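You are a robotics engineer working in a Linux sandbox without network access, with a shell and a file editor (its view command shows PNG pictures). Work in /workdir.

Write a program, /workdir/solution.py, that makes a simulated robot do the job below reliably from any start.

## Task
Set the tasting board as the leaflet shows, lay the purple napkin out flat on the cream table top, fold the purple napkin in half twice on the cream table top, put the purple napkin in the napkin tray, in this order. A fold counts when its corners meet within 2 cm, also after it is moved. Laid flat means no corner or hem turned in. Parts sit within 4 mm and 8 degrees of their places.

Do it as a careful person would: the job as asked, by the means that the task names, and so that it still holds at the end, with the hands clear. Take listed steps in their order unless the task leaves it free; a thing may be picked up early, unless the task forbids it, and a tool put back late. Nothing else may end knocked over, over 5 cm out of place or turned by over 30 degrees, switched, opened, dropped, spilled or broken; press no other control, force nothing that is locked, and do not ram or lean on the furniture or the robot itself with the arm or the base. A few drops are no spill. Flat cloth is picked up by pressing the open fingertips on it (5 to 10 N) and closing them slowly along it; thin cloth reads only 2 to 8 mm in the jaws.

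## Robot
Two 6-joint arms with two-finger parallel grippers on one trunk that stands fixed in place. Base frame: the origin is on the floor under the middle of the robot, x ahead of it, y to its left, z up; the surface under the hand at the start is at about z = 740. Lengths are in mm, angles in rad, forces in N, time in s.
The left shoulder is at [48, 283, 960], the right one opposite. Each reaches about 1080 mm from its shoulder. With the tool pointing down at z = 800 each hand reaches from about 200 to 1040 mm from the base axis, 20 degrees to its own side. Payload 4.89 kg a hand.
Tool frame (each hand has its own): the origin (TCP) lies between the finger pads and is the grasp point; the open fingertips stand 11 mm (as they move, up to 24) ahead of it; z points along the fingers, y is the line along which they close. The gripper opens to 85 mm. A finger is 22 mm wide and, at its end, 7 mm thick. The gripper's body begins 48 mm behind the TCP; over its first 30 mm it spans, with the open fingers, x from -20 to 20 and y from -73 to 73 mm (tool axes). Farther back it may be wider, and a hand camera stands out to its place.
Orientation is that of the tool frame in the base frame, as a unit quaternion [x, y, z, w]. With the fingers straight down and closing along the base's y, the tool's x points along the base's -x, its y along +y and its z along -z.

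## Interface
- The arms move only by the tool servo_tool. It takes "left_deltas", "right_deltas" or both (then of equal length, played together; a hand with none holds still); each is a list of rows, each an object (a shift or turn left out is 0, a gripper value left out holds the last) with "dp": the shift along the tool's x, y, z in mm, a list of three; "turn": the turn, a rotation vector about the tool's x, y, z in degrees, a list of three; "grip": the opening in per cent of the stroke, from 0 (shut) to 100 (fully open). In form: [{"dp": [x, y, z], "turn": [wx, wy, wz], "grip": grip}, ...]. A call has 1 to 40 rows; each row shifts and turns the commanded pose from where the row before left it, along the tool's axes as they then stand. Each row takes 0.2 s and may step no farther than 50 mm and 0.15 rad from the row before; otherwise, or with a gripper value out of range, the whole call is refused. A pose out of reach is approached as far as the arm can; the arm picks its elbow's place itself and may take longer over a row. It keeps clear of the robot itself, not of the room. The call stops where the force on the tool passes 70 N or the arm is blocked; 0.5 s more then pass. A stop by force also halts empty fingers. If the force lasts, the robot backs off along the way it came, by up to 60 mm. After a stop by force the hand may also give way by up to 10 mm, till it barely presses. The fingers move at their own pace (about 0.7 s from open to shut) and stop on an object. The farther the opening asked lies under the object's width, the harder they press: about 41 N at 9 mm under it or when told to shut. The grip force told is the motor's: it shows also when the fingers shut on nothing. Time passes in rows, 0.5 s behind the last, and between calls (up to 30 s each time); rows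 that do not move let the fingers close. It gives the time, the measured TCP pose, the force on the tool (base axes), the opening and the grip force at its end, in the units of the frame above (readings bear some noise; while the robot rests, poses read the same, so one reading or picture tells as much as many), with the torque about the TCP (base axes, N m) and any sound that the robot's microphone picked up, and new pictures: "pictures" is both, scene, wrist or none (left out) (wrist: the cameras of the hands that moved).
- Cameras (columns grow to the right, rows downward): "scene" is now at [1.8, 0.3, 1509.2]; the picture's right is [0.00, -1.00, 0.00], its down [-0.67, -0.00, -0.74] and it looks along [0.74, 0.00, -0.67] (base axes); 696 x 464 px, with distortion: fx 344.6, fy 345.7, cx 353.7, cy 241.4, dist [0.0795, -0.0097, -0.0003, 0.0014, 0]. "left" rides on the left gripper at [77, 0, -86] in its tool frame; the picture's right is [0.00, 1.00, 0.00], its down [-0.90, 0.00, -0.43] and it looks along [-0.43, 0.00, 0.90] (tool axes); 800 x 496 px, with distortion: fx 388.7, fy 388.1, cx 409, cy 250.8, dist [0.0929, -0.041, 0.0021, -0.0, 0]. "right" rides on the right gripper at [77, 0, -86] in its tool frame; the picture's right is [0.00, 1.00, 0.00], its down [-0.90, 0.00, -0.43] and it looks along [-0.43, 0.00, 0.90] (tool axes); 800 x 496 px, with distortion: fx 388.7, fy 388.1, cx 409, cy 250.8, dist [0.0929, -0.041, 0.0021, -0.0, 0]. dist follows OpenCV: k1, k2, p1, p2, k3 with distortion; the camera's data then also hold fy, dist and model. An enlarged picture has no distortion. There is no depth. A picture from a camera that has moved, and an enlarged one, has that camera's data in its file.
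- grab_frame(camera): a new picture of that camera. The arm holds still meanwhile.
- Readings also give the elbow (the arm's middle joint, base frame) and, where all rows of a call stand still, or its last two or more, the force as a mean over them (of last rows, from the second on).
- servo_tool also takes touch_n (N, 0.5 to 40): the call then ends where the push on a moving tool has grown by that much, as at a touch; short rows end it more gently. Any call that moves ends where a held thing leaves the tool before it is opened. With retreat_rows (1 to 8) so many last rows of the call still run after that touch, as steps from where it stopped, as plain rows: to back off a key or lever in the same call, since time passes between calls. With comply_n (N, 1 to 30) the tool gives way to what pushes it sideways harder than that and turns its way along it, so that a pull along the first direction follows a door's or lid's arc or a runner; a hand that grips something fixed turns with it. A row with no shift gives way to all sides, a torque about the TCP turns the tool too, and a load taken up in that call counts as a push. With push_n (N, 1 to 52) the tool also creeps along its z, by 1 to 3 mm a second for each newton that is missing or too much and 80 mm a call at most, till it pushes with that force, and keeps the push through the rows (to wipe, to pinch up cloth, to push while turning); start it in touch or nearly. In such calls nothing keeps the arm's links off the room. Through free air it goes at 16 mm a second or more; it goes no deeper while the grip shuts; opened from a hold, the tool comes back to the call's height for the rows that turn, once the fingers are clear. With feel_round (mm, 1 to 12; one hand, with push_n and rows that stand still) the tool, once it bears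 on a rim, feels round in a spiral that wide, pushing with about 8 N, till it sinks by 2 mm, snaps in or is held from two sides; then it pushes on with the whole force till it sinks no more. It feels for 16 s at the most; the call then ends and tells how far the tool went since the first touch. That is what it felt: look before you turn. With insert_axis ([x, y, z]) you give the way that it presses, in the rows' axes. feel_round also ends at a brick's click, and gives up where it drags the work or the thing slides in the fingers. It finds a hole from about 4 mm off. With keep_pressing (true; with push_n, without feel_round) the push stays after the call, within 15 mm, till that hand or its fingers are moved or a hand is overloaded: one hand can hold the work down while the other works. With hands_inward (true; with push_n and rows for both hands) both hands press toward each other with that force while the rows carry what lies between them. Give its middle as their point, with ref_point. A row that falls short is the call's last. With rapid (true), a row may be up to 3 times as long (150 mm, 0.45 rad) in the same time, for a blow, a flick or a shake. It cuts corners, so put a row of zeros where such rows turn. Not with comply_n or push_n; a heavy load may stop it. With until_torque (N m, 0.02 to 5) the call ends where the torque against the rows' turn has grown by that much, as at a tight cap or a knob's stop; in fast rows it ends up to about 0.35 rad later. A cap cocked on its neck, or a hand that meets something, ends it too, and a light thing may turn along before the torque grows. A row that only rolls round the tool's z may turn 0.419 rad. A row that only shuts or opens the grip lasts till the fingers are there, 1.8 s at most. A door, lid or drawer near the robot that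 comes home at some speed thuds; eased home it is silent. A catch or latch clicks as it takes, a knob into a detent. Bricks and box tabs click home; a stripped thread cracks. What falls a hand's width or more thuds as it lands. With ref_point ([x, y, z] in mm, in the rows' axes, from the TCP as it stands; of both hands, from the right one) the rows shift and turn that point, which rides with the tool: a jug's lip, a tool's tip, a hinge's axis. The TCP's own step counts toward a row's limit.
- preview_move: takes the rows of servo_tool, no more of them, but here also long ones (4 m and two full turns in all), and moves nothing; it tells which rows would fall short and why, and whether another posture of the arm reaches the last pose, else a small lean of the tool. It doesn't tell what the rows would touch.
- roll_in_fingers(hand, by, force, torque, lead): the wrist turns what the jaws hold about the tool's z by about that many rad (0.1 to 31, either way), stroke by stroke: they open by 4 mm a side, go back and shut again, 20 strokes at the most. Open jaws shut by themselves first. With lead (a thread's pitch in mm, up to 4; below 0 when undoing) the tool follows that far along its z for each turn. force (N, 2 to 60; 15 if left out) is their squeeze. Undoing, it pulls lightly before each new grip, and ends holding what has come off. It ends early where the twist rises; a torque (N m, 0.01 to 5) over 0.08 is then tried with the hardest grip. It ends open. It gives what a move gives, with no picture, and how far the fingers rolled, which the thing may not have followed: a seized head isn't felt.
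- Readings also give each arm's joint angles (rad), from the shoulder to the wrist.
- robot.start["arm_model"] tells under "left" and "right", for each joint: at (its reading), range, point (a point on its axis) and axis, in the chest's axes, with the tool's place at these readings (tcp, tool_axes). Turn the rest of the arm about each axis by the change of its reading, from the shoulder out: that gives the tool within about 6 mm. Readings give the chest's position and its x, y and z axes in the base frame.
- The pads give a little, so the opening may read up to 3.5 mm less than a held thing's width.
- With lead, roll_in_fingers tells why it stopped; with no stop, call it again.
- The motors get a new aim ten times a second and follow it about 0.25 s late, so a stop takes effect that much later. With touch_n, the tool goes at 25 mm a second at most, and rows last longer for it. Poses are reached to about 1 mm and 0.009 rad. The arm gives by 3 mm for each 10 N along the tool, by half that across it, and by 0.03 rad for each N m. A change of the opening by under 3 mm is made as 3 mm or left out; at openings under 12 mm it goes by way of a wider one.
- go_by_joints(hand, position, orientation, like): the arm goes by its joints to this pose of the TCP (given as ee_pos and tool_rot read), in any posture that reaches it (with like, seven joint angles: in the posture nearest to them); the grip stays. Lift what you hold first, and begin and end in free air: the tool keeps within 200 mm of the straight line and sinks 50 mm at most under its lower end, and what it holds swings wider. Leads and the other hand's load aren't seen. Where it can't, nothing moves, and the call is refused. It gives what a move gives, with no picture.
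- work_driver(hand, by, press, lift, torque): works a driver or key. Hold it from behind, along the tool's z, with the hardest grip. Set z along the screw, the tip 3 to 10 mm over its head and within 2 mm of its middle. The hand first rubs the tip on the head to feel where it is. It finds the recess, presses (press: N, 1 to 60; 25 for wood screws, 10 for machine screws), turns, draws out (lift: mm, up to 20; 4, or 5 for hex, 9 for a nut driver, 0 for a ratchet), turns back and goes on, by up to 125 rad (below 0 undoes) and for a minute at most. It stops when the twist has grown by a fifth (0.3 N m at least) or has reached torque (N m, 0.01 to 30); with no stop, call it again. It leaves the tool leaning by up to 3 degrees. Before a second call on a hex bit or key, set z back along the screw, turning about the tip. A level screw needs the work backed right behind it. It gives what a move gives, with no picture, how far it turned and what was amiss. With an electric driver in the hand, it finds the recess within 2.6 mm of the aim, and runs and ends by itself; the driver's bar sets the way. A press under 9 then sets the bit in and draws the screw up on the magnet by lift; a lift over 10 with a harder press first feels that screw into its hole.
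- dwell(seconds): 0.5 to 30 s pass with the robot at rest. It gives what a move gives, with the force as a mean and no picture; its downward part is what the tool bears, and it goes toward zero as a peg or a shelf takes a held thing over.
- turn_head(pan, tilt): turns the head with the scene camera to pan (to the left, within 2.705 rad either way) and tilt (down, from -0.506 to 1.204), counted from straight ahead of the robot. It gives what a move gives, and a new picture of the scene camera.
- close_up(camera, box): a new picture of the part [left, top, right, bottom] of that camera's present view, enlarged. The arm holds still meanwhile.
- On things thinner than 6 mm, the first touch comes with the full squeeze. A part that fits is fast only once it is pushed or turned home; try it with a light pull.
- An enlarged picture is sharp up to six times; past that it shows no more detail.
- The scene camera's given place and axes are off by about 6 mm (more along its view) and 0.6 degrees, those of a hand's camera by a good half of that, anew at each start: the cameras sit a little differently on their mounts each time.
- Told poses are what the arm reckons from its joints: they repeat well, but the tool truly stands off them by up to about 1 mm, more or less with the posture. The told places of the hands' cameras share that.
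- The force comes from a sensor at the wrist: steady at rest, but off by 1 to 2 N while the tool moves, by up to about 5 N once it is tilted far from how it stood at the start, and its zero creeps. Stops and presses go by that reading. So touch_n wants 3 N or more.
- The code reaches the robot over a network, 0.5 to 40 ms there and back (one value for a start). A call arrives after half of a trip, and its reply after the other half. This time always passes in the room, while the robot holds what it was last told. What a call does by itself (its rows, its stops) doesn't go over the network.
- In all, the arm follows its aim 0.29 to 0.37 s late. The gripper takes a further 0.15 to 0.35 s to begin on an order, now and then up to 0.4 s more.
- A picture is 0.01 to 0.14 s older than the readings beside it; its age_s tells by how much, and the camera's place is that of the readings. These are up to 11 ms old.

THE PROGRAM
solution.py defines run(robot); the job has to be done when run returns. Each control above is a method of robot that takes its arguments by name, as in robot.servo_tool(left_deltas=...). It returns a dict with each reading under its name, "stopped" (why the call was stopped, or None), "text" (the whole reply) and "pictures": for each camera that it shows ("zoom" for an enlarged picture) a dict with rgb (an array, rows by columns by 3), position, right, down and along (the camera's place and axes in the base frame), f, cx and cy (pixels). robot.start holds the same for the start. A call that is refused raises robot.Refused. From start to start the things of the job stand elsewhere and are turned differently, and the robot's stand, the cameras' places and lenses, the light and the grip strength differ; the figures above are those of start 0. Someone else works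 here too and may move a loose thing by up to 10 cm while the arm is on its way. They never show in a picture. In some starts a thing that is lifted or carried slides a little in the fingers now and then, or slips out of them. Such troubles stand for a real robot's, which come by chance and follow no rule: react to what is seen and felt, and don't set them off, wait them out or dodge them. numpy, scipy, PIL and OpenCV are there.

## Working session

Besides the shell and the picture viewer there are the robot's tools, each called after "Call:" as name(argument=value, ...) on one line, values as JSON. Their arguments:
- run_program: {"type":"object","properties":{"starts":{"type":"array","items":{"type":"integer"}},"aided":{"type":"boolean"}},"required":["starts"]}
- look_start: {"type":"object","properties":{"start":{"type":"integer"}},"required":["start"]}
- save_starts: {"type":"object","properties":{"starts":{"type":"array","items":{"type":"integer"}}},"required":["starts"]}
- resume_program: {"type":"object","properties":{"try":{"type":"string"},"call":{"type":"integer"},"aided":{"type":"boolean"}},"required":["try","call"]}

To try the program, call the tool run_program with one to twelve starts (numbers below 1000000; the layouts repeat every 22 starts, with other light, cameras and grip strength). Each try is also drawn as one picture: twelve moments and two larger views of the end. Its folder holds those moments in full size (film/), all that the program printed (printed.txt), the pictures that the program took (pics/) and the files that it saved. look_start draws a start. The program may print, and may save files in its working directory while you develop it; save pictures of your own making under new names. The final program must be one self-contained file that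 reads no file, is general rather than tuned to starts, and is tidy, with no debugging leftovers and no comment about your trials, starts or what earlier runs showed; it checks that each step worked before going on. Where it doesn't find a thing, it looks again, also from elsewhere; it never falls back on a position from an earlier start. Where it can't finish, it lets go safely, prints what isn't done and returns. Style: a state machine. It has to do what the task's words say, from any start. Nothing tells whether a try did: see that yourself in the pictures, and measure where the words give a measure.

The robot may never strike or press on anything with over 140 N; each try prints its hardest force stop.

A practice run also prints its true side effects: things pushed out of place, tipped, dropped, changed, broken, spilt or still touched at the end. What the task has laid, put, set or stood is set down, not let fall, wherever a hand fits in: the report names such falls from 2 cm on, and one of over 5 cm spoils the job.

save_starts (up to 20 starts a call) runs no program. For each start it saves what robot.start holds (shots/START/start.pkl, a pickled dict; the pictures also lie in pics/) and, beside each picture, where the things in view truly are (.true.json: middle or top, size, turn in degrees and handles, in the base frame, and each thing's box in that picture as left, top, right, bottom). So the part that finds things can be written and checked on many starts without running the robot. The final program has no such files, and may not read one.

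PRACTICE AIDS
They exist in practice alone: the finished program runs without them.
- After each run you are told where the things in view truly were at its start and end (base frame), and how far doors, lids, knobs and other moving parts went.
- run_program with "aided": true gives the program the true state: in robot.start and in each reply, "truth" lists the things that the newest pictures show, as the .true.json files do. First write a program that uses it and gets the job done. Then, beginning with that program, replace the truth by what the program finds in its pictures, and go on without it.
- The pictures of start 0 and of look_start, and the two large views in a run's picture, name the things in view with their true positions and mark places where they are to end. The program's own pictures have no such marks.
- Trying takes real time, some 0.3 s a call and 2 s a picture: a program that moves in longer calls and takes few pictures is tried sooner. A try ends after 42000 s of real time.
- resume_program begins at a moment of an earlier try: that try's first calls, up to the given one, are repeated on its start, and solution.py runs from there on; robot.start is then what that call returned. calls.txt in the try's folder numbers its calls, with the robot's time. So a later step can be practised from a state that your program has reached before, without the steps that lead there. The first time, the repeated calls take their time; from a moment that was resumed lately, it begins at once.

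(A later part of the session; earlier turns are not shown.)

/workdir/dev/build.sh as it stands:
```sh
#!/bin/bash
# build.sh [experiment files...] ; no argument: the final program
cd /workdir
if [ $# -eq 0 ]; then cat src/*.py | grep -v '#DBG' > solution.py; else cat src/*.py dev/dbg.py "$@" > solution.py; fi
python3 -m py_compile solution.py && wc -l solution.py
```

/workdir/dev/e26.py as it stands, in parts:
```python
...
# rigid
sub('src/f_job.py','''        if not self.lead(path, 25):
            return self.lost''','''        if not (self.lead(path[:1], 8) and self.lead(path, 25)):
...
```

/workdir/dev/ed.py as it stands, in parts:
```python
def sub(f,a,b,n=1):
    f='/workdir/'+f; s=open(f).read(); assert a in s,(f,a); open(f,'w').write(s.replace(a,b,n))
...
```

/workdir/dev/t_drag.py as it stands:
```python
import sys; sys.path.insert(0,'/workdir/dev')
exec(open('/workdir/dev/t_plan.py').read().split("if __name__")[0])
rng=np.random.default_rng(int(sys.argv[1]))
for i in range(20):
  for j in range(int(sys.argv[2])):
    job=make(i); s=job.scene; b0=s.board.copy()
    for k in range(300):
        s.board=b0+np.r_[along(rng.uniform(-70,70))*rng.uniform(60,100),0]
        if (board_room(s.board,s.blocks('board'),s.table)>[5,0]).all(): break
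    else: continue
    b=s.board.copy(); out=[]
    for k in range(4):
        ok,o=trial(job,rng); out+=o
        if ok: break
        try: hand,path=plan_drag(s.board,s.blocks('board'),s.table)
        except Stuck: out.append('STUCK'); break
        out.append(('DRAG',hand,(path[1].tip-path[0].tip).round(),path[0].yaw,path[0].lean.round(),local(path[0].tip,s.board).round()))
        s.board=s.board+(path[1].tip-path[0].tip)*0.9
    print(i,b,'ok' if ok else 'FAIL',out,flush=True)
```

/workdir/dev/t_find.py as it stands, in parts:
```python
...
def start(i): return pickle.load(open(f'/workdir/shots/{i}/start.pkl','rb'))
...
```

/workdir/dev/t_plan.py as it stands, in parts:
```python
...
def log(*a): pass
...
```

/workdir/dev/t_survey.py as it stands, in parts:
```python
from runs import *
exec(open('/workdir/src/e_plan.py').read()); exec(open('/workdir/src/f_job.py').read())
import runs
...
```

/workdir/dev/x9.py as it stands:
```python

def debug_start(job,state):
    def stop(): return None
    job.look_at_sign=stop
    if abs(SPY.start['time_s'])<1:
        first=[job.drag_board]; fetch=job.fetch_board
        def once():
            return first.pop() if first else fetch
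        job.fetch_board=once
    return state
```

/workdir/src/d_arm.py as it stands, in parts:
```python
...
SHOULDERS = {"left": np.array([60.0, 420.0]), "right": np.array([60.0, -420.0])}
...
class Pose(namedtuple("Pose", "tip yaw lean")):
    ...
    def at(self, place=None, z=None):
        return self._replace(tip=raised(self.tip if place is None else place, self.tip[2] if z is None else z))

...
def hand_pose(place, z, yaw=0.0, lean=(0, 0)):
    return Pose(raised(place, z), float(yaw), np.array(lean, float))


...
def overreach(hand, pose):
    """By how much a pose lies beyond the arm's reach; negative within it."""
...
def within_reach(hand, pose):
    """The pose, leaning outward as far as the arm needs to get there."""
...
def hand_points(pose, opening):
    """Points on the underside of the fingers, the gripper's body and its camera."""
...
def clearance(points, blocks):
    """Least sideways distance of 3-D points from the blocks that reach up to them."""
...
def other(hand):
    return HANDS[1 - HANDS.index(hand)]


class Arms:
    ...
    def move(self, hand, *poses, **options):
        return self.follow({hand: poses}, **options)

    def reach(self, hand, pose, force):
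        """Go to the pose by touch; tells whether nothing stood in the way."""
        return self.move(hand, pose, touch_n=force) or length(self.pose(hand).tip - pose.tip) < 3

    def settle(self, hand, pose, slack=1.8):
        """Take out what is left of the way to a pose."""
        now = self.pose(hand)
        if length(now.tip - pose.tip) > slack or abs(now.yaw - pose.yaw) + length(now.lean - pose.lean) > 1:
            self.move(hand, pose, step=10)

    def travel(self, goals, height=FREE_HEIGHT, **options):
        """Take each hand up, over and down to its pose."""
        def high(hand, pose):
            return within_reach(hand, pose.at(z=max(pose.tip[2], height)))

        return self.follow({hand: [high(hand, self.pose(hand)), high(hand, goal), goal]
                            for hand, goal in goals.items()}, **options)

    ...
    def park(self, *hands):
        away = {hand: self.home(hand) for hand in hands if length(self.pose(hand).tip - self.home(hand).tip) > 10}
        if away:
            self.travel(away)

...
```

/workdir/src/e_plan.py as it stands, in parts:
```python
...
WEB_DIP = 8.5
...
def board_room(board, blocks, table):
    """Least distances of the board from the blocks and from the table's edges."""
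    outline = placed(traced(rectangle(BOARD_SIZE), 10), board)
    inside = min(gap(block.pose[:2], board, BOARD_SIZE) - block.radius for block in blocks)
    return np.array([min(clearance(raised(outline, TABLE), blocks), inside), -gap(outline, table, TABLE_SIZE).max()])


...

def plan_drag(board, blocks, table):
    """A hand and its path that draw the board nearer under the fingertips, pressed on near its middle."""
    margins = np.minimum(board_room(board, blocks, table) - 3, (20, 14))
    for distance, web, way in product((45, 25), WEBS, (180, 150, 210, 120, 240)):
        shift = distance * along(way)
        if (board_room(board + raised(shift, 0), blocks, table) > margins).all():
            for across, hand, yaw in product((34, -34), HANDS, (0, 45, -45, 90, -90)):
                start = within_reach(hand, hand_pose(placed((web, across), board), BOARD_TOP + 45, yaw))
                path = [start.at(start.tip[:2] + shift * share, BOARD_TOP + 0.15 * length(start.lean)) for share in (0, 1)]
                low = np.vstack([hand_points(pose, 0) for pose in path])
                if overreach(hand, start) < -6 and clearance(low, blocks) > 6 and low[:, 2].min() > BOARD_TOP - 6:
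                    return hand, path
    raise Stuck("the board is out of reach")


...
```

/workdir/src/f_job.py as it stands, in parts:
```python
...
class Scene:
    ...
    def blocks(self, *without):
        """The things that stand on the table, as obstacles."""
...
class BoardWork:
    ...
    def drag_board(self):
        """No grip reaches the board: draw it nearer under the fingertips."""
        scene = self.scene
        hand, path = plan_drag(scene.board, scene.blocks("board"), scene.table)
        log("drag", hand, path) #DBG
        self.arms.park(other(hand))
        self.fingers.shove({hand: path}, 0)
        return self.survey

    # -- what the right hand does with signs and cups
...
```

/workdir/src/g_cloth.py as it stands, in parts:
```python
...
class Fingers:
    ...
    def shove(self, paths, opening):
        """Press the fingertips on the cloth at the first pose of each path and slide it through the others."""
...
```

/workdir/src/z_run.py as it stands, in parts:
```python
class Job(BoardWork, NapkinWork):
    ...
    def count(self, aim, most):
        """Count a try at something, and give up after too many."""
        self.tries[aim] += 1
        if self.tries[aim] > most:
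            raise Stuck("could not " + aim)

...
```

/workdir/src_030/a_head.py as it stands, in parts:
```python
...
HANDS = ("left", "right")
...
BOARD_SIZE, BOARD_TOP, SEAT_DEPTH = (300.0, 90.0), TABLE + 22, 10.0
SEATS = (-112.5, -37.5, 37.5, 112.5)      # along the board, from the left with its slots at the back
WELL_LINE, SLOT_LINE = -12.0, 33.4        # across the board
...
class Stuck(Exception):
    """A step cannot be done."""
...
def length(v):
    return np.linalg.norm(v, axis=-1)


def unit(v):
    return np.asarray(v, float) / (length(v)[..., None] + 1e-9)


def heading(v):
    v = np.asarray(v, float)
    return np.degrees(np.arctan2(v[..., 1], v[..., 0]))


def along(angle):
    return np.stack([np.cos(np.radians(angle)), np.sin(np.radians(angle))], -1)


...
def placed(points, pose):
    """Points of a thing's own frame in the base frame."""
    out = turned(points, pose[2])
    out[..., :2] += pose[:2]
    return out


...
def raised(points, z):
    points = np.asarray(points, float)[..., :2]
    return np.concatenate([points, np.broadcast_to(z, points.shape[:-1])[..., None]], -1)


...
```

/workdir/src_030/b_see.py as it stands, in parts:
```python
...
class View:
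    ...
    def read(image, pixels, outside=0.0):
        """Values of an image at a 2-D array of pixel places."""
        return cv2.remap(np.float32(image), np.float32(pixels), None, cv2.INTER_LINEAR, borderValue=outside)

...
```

```bash
cd /workdir; grep -A12 "STATE drag_board" runs/031_start331/log.txt | cut -c1-220 | head -60; grep -E "^board|^drag" runs/031_start331/log.txt | cut -c1-160
```

```text
STATE drag_board
drag right [Pose(tip=array([1030.8,  -81.3,  766.3]), yaw=0.0, lean=array([27.4,  9.6])), Pose(tip=array([985.8, -81.3, 766.3]), yaw=0.0, lean=array([27.4,  9.6]))]
 #22 t100.0 w293 r[1022.2, -85.9, 829.3] F[-1.5, -0.4, -1.3] w0.0 g28 
 #23 t101.3 w299 r[1019.0, -85.4, 797.4] F[-0.9, -0.4, -0.9] w0.0 g28 
 #24 t102.8 w306 r[1026.0, -83.0, 787.8] F[-4.1, -0.9, 5.8] w0.0 g28 push_n 
 #25 t104.7 w314 r[984.6, -81.5, 766.1] F[-0.8, 0.2, 0.1] w0.0 g28 push_n 
 #26 t106.2 w320 r[983.3, -81.6, 827.9] F[-1.2, 0.2, -0.7] w0.0 g28 
STATE survey
 #27 t110.3 w332 r[558.5, -469.4, 1023.1] F[0.3, 0.2, -0.7] w0.0 g28 
 #28 t112.0 w337 l[659.5, 470.4, 1053.9] F[-0.8, -0.1, -0.5] w85.2 g0 
 #29 t112.9 w342 l[659.6, 470.4, 1053.7] F[-0.9, -0.1, -0.4] w85.2 g0 pictures 
 #30 t114.8 w348 l[779.8, 399.5, 1053.8] F[-0.9, 0.1, 0.7] w85.2 g0 
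 #31 t115.8 w352 l[779.8, 399.4, 1053.6] F[-1.0, 0.2, 0.5] w85.2 g0 pictures 
--
STATE drag_board
drag right [Pose(tip=array([1030.8,  -80.7,  766.3]), yaw=0.0, lean=array([27.4,  9.6])), Pose(tip=array([985.8, -80.7, 766.3]), yaw=0.0, lean=array([27.4,  9.6]))]
 #45 t148.2 w460 r[1020.1, -84.5, 827.7] F[0.2, 0.6, -0.9] w0.0 g29 
 #46 t149.5 w465 r[1020.0, -84.5, 797.7] F[-0.4, -0.6, -0.4] w0.0 g29 
 #47 t151.0 w470 r[1025.8, -82.3, 787.8] F[-3.6, -1.5, 5.3] w0.0 g29 push_n 
 #48 t152.9 w478 r[984.9, -80.9, 766.1] F[-1.4, 0.8, -0.7] w0.0 g29 push_n 
 #49 t154.4 w483 r[984.2, -81.4, 828.4] F[-1.2, 0.3, -1.0] w0.0 g29 
STATE survey
 #50 t158.6 w496 r[560.7, -471.3, 1023.6] F[1.0, -0.2, -0.4] w0.0 g29 
 #51 t160.3 w502 l[659.6, 469.3, 1053.9] F[-0.1, -0.1, -0.2] w85.2 g0 
 #52 t161.2 w507 l[659.5, 469.5, 1053.9] F[-0.1, -0.5, -0.6] w85.2 g0 pictures 
 #53 t163.2 w514 l[780.4, 399.8, 1052.9] F[-1.3, -0.3, 0.5] w85.2 g0 
 #54 t164.1 w519 l[780.3, 400.0, 1053.0] F[-1.5, -0.5, 0.4] w85.2 g0 pictures 
--
STATE drag_board
drag right [Pose(tip=array([1031.1,  -80.8,  766.3]), yaw=0.0, lean=array([27.4,  9.6])), Pose(tip=array([986.1, -80.8, 766.3]), yaw=0.0, lean=array([27.4,  9.6]))]
 #68 t197.4 w633 r[1018.9, -83.4, 826.1] F[-0.9, 1.3, -1.0] w0.0 g28 
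 #69 t198.7 w639 r[1020.3, -84.2, 797.7] F[-1.2, 0.0, -1.1] w0.0 g28 
 #70 t200.2 w645 r[1028.0, -82.1, 787.9] F[-3.5, -1.0, 5.2] w0.0 g28 push_n 
 #71 t202.1 w655 r[984.7, -81.1, 766.2] F[-0.6, -0.2, 2.0] w0.0 g29 push_n 
 #72 t203.7 w661 r[983.1, -81.9, 827.0] F[-1.1, 1.0, -1.5] w0.0 g28 
STATE survey
 #73 t207.8 w676 r[558.6, -469.2, 1021.8] F[0.3, 0.5, -0.9] w0.0 g28 
 #74 t209.5 w683 l[660.3, 469.4, 1054.2] F[0.1, 0.2, -0.4] w85.2 g0 
 #75 t210.4 w688 l[660.1, 469.6, 1054.2] F[-0.2, -0.2, -0.2] w85.2 g0 pictures 
 #76 t212.3 w696 l[779.9, 400.0, 1053.8] F[-0.4, 0.7, 0.3] w85.2 g0 
 #77 t213.2 w701 l[780.0, 400.0, 1053.8] F[-0.7, 0.1, 0.2] w85.2 g0 pictures 
--
STATE drag_board
drag right [Pose(tip=array([1031.3,  -81. ,  766.3]), yaw=45.0, lean=array([27.4,  9.6])), Pose(tip=array([986.3, -81. , 766.3]), yaw=45.0, lean=array([27.4,  9.6]))]
 #91 t246.7 w821 r[1021.4, -83.6, 828.6] F[-0.8, -0.3, -1.1] w0.0 g28 
 #92 t248.1 w825 r[1020.5, -84.5, 798.0] F[-0.7, 0.5, -0.9] w0.0 g28 
 #93 t249.6 w832 r[1026.7, -82.3, 787.8] F[-4.3, -0.3, 5.2] w0.0 g28 push_n 
 #94 t251.5 w839 r[985.6, -81.2, 766.3] F[-0.4, -0.7, 2.3] w0.0 g28 push_n 
 #95 t253.0 w845 r[984.4, -82.1, 827.9] F[-1.4, 0.2, -0.3] w0.0 g28 
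STATE survey
 #96 t257.1 w857 r[561.0, -470.6, 1024.6] F[0.7, 0.1, -0.7] w0.0 g29 
 #97 t258.8 w863 l[660.0, 469.3, 1054.0] F[-0.4, -0.8, -0.7] w85.2 g0 
 #98 t259.7 w868 l[659.9, 469.5, 1054.1] F[-0.5, -0.8, -0.7] w85.2 g0 pictures 
 #99 t261.6 w874 l[780.0, 399.9, 1053.5] F[-0.8, 0.8, -0.5] w85.2 g0 
 #100 t262.5 w879 l[779.8, 400.1, 1053.6] F[-1.0, 1.0, -0.6] w85.2 g0 pictures 
--
STATE drag_board
drag right [Pose(tip=array([1031.4,  -80.6,  766.3]), yaw=45.0, lean=array([27.4,  9.6])), Pose(tip=array([986.4, -80.6, 766.3]), yaw=45.0, lean=array([27.4,  9.6]))]
 #114 t296.3 w993 r[1021.5, -83.9, 828.3] F[-0.1, 0.3, -0.9] w0.0 g29 
 #115 t297.6 w998 r[1020.2, -84.3, 797.3] F[-0.3, 0.7, -0.6] w0.0 g29 
boardscore 1.1999903
board Fit(pose=array([1063.6,  -72.2,  105.5]), support=np.float64(0.8577106518282989), count=np.int64(2516)) [1063.6  -72.2  105.5]
drag right [Pose(tip=array([1030.8,  -81.3,  766.3]), yaw=0.0, lean=array([27.4,  9.6])), Pose(tip=array([985.8, -81.3, 766.3]), yaw=0.0, lean=array([27.4,  9.6
boardscore 1.2003798
board Fit(pose=array([1063.6,  -71.6,  105.5]), support=np.float64(0.8385561285204284), count=np.int64(2521)) [1063.6  -71.6  105.5]
drag right [Pose(tip=array([1030.8,  -80.7,  766.3]), yaw=0.0, lean=array([27.4,  9.6])), Pose(tip=array([985.8, -80.7, 766.3]), yaw=0.0, lean=array([27.4,  9.6
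boardscore 1.199479
board Fit(pose=array([1063.9,  -71.7,  105.5]), support=np.float64(0.8599361532322426), count=np.int64(2506)) [1063.9  -71.7  105.5]
drag right [Pose(tip=array([1031.1,  -80.8,  766.3]), yaw=0.0, lean=array([27.4,  9.6])), Pose(tip=array([986.1, -80.8, 766.3]), yaw=0.0, lean=array([27.4,  9.6
boardscore 1.2007873
board Fit(pose=array([1064. ,  -71.9,  105.5]), support=np.float64(0.8394276629570747), count=np.int64(2516)) [1064.   -71.9  105.5]
drag right [Pose(tip=array([1031.3,  -81. ,  766.3]), yaw=45.0, lean=array([27.4,  9.6])), Pose(tip=array([986.3, -81. , 766.3]), yaw=45.0, lean=array([27.4,  9
boardscore 1.1951686
board Fit(pose=array([1064.2,  -71.6,  105.4]), support=np.float64(0.8640699523052464), count=np.int64(2516)) [1064.2  -71.6  105.4]
drag right [Pose(tip=array([1031.4,  -80.6,  766.3]), yaw=45.0, lean=array([27.4,  9.6])), Pose(tip=array([986.4, -80.6, 766.3]), yaw=45.0, lean=array([27.4,  9
boardscore 1.2013992
board Fit(pose=array([1064.6,  -71.4,  105.5]), support=np.float64(0.8502588610115492), count=np.int64(2511)) [1064.6  -71.4  105.5]
drag right [Pose(tip=array([1031.8,  -80.5,  766.3]), yaw=45.0, lean=array([27.4,  9.6])), Pose(tip=array([986.8, -80.5, 766.3]), yaw=45.0, lean=array([27.4,  9
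boardscore 1.199159
board Fit(pose=array([1064.4,  -71.3,  105.4]), support=np.float64(0.8694962316541055), count=np.int64(2521)) [1064.4  -71.3  105.4]
drag right [Pose(tip=array([1031.6,  -80.4,  766.3]), yaw=45.0, lean=array([27.4,  9.6])), Pose(tip=array([986.6, -80.4, 766.3]), yaw=45.0, lean=array([27.4,  9
boardscore 1.199533
board Fit(pose=array([1064.3,  -71.5,  105.3]), support=np.float64(0.8796), count=np.int64(2500)) [1064.3  -71.5  105.3]
drag right [Pose(tip=array([1031.5,  -80.5,  766.3]), yaw=0.0, lean=array([27.4,  9.6])), Pose(tip=array([986.5, -80.5, 766.3]), yaw=0.0, lean=array([27.4,  9.6
boardscore 1.1979185
board Fit(pose=array([1064.7,  -71.6,  105.3]), support=np.float64(0.8709935897435898), count=np.int64(2496)) [1064.7  -71.6  105.3]
drag right [Pose(tip=array([1031.9,  -80.6,  766.3]), yaw=0.0, lean=array([27.4,  9.6])), Pose(tip=array([986.9, -80.6, 766.3]), yaw=0.0, lean=array([27.4,  9.6
boardscore 1.1974082
board Fit(pose=array([1065. ,  -71.2,  105.5]), support=np.float64(0.8503810669875652), count=np.int64(2493)) [1065.   -71.2  105.5]
drag right [Pose(tip=array([1032.2,  -80.3,  766.3]), yaw=0.0, lean=array([27.4,  9.6])), Pose(tip=array([987.2, -80.3, 766.3]), yaw=0.0, lean=array([27.4,  9.6
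boardscore 1.1955774
board Fit(pose=array([1065.2,  -71. ,  105.3]), support=np.float64(0.8390068081698038), count=np.int64(2497)) [1065.2  -71.   105.3]
drag right [Pose(tip=array([1032.4,  -79.9,  766.5]), yaw=0.0, lean=array([28.3,  9.9])), Pose(tip=array([987.4, -79.9, 766.5]), yaw=0.0, lean=array([28.3,  9.9
boardscore 1.1939982
board Fit(pose=array([1065.2,  -71.3,  105.3]), support=np.float64(0.8631830873554048), count=np.int64(2507)) [1065.2  -71.3  105.3]
drag right [Pose(tip=array([1032.4,  -80.2,  766.5]), yaw=0.0, lean=array([28.3,  9.9])), Pose(tip=array([987.4, -80.2, 766.5]), yaw=0.0, lean=array([28.3,  9.9
boardscore 1.1970298
board Fit(pose=array([1065.2,  -71.1,  105.4]), support=np.float64(0.8675230830991569), count=np.int64(2491)) [1065.2  -71.1  105.4]
drag right [Pose(tip=array([1032.4,  -80.2,  766.5]), yaw=0.0, lean=array([28.3,  9.9])), Pose(tip=array([987.4, -80.2, 766.5]), yaw=0.0, lean=array([28.3,  9.9
boardscore 1.1949807
board Fit(pose=array([1065.4,  -71.1,  105.3]), support=np.float64(0.8556493767591475), count=np.int64(2487)) [1065.4  -71.1  105.3]
drag right [Pose(tip=array([1032.7,  -80.1,  766.5]), yaw=45.0, lean=array([28.3,  9.9])), Pose(tip=array([987.7, -80.1, 766.5]), yaw=45.0, lean=array([28.3,  9
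boardscore 1.1940672
board Fit(pose=array([1065.5,  -71.1,  105.4]), support=np.float64(0.8495222929936306), count=np.int64(2512)) [1065.5  -71.1  105.4]
```

View /workdir/runs/031_start331/film.png

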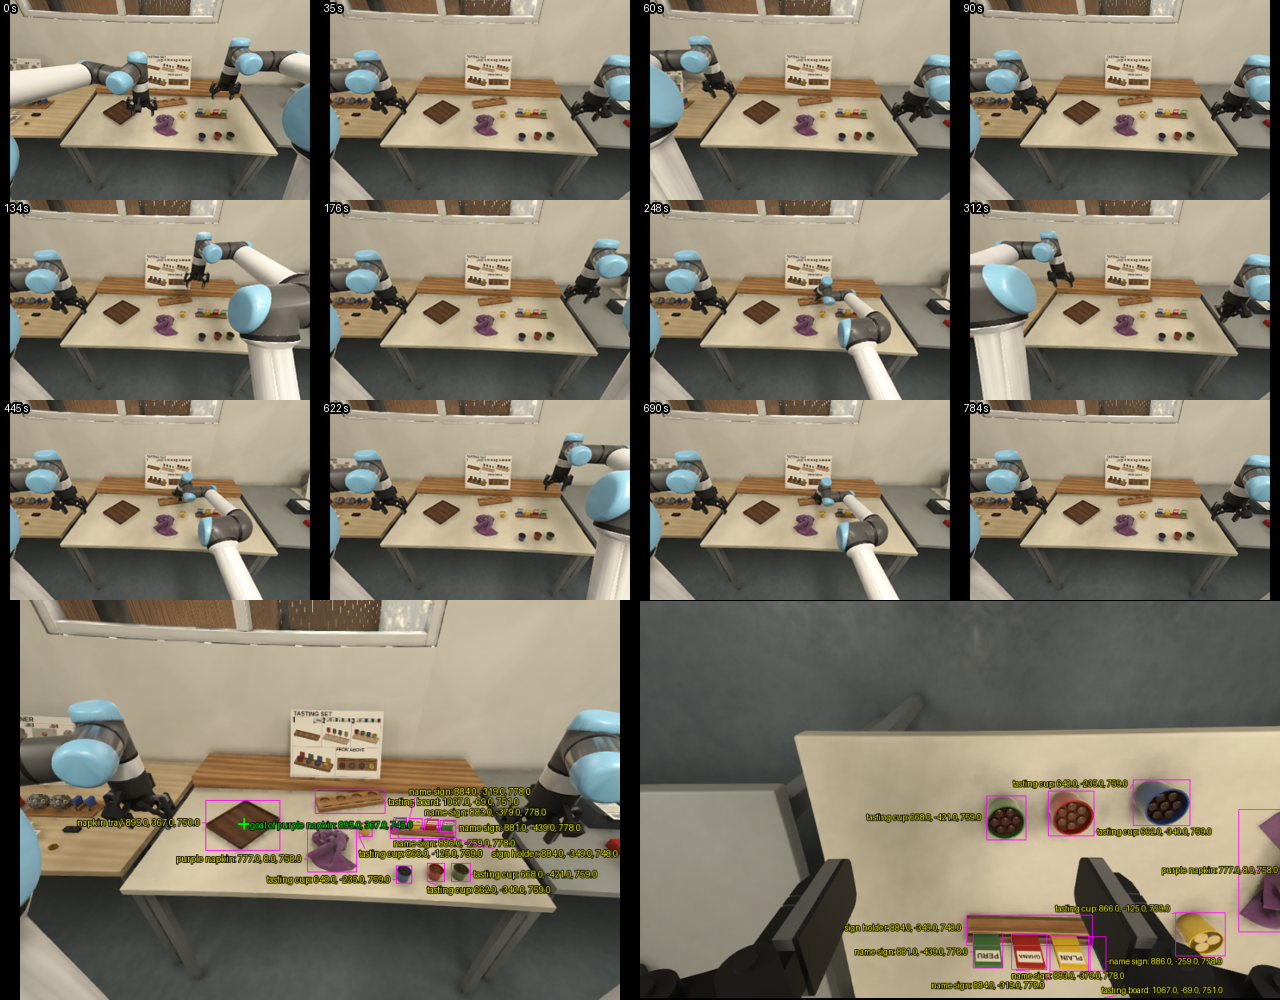

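```bash
cd /workdir; cat > /tmp/e3.py <<'E'
import sys,re; sys.path.insert(0,'/workdir/dev')
from ed import sub
s=open('src/e_plan.py').read()
a=s.index('def plan_drag'); b=s.index('    raise Stuck("the board is out of reach")')
s=s[:a]+'''def plan_drag(board, blocks, table):
    """A hand and its path that draw the board nearer, with the shut fingers hooked in a well."""
    margins = np.minimum(board_room(board, blocks, table) - 3, (20, 14))
    for distance, seat, way in product((50, 30), sorted(SEATS, key=abs), (180, 150, 210, 120, 240)):
        well, shift = placed((seat, WELL_LINE), board), distance * along(way)
        if (board_room(board + raised(shift, 0), blocks, table) > margins).all():
            for hand, turn in product(HANDS, (0, 30, -30)):
                outward = unit(well - SHOULDERS[hand])
                above = within_reach(hand, hand_pose(well - 3 * outward, BOARD_TOP + 20, heading(outward) + turn))
                z = BOARD_TOP - WEB_DIP + 11 * np.sin(np.radians(length(above.lean)))
                path = [above.at(z=z), above.at(above.tip[:2] + shift, z)]
                if overreach(hand, above) < -2 and clearance(np.vstack([hand_points(pose, 0) for pose in path]), blocks) > 6:
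                    return hand, path
'''+s[b:]
open('src/e_plan.py','w').write(s)
sub('src/f_job.py','''        """No grip reaches the board: draw it nearer under the fingertips."""
        scene = self.scene
        hand, path = plan_drag(scene.board, scene.blocks("board"), scene.table)
        log("drag", hand, path) #DBG
        self.arms.park(other(hand))
        self.fingers.shove({hand: path}, 0)
        return self.survey
''','''        """No grip reaches the board: draw it nearer by a well."""
        self.count("draw the board nearer", 4)
        arms, scene = self.arms, self.scene
        hand, (start, end) = plan_drag(scene.board, scene.blocks("board"), scene.table)
        log("drag", hand, start, end) #DBG
        arms.park(other(hand))
        arms.travel({hand: start.at(z=start.tip[2] + 25)}, grip=0)
        arms.settle(hand, start.at(z=start.tip[2] + 25))
        if arms.reach(hand, start, 6):
            arms.move(hand, end, step=6)
        return self.survey
''')
E
python3 /tmp/e3.py; cd dev; (timeout 550 python3 t_drag.py 1 4 > /tmp/d1.txt &  timeout 550 python3 t_drag.py 2 4 > /tmp/d2.txt; wait); wc -l /tmp/d?.txt; grep -hE "DRAG|FAIL" /tmp/d?.txt | cut -c1-330
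```

```text
   64 /tmp/d1.txt
   64 /tmp/d2.txt
  128 total
2 [1096.8   12.5  -93. ] ok [('DRAG', 'left', array([-50.,   0.,   0.]), -15.949118528638577, array([ 42., -12.]), array([-113.,  -15.])), (('left', -75.0, 38), [-60.0, -40.0, 0.0], 2), (30,)]
1 [1065.8  -73.6  105. ] ok [('DRAG', 'right', array([-50.,   0.,   0.]), 46.96393815398336, array([43., 13.]), array([-38.,  -9.])), (('right', -75.0, -30), [-20.0, 0.0, 0.0], 2), (-30,)]
1 [1066.8 -100.6  105. ] ok [('DRAG', 'right', array([-50.,   0.,   0.]), 15.562602075941138, array([40., 11.]), array([-38.,  -9.])), (-30,)]
6 [1048.6  -36.7  108. ] ok [('DRAG', 'right', array([-50.,   0.,   0.]), 19.15077431297647, array([42., 14.]), array([-38.,  -9.])), (('right', 0.0, -30), [0.0, -40.0, 0.0], 2), (-30,)]
9 [1044.9   22.   -67. ] ok [('DRAG', 'left', array([-43., -25.,   0.]), -50.99564067008758, array([ 26., -10.]), array([-40., -14.])), (30,)]
```

```bash
cd /workdir; tail -1 runs/031_start331/log.txt; dev/build.sh dev/x9.py
```

```text
END 2572.52
2268 solution.py
```

Call:
resume_program(try="030_start331", call=30, aided=true)

```text
start 331: the program ran to its end; ended at 190 s after 68 calls; force stops 0; side effects: none; picture: runs/032_start331/film.png
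truly, at the start (base frame, mm): tasting board middle [1029.0, -21.0, 751.0], turned 105.0 degrees; tasting cup middle [662.0, -340.0, 759.0], turned -173.0 degrees; name sign middle [883.0, -379.0, 778.0], turned -92.0 degrees; tasting cup middle [668.0, -421.0, 759.0], turned 156.0 degrees; name sign middle [881.0, -439.0, 778.0], turned -92.0 degrees; tasting cup middle [648.0, -235.0, 759.0], turned -85.0 degrees; name sign middle [886.0, -259.0, 778.0], turned -92.0 degrees; tasting cup middle [866.0, -125.0, 759.0], turned -130.0 degrees; name sign middle [884.0, -319.0, 778.0], turned -92.0 degrees; purple napkin middle [777.0, 8.0, 758.0], its own corners [[879.0, 35.0, 742.0], [839.0, -47.0, 741.0], [695.0, -86.0, 742.0], [753.0, 86.0, 741.0]], 31% lying open; cream table top top [860.0, 0.0, 740.0], turned -90.0 degrees; napkin tray top [895.0, 367.0, 745.0], turned -124.0 degrees; sign holder middle [884.0, -349.0, 748.0], turned -92.0 degrees
truly, at the end (base frame, mm): tasting board middle [753.0, -494.0, 751.0], turned 80.0 degrees; tasting cup middle [662.0, -340.0, 759.0], turned -173.0 degrees; name sign middle [883.0, -379.0, 778.0], turned -92.0 degrees; tasting cup middle [668.0, -421.0, 759.0], turned 156.0 degrees; name sign middle [881.0, -439.0, 778.0], turned -92.0 degrees; tasting cup middle [648.0, -235.0, 759.0], turned -85.0 degrees; name sign middle [886.0, -259.0, 778.0], turned -92.0 degrees; tasting cup middle [866.0, -125.0, 759.0], turned -130.0 degrees; name sign middle [884.0, -319.0, 778.0], turned -92.0 degrees; purple napkin middle [777.0, 8.0, 758.0], its own corners [[879.0, 35.0, 742.0], [839.0, -47.0, 741.0], [695.0, -86.0, 742.0], [753.0, 86.0, 741.0]], 31% lying open; cream table top top [860.0, 0.0, 740.0], turned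 -90.0 degrees; napkin tray top [895.0, 367.0, 745.0], turned -124.0 degrees; sign holder middle [884.0, -349.0, 748.0], turned -92.0 degrees; napkin tray middle [895.0, 367.0, 750.0], turned -124.0 degrees
Not done: set the tasting board; lay the napkin flat; fold the napkin twice; put the napkin in the tray
```

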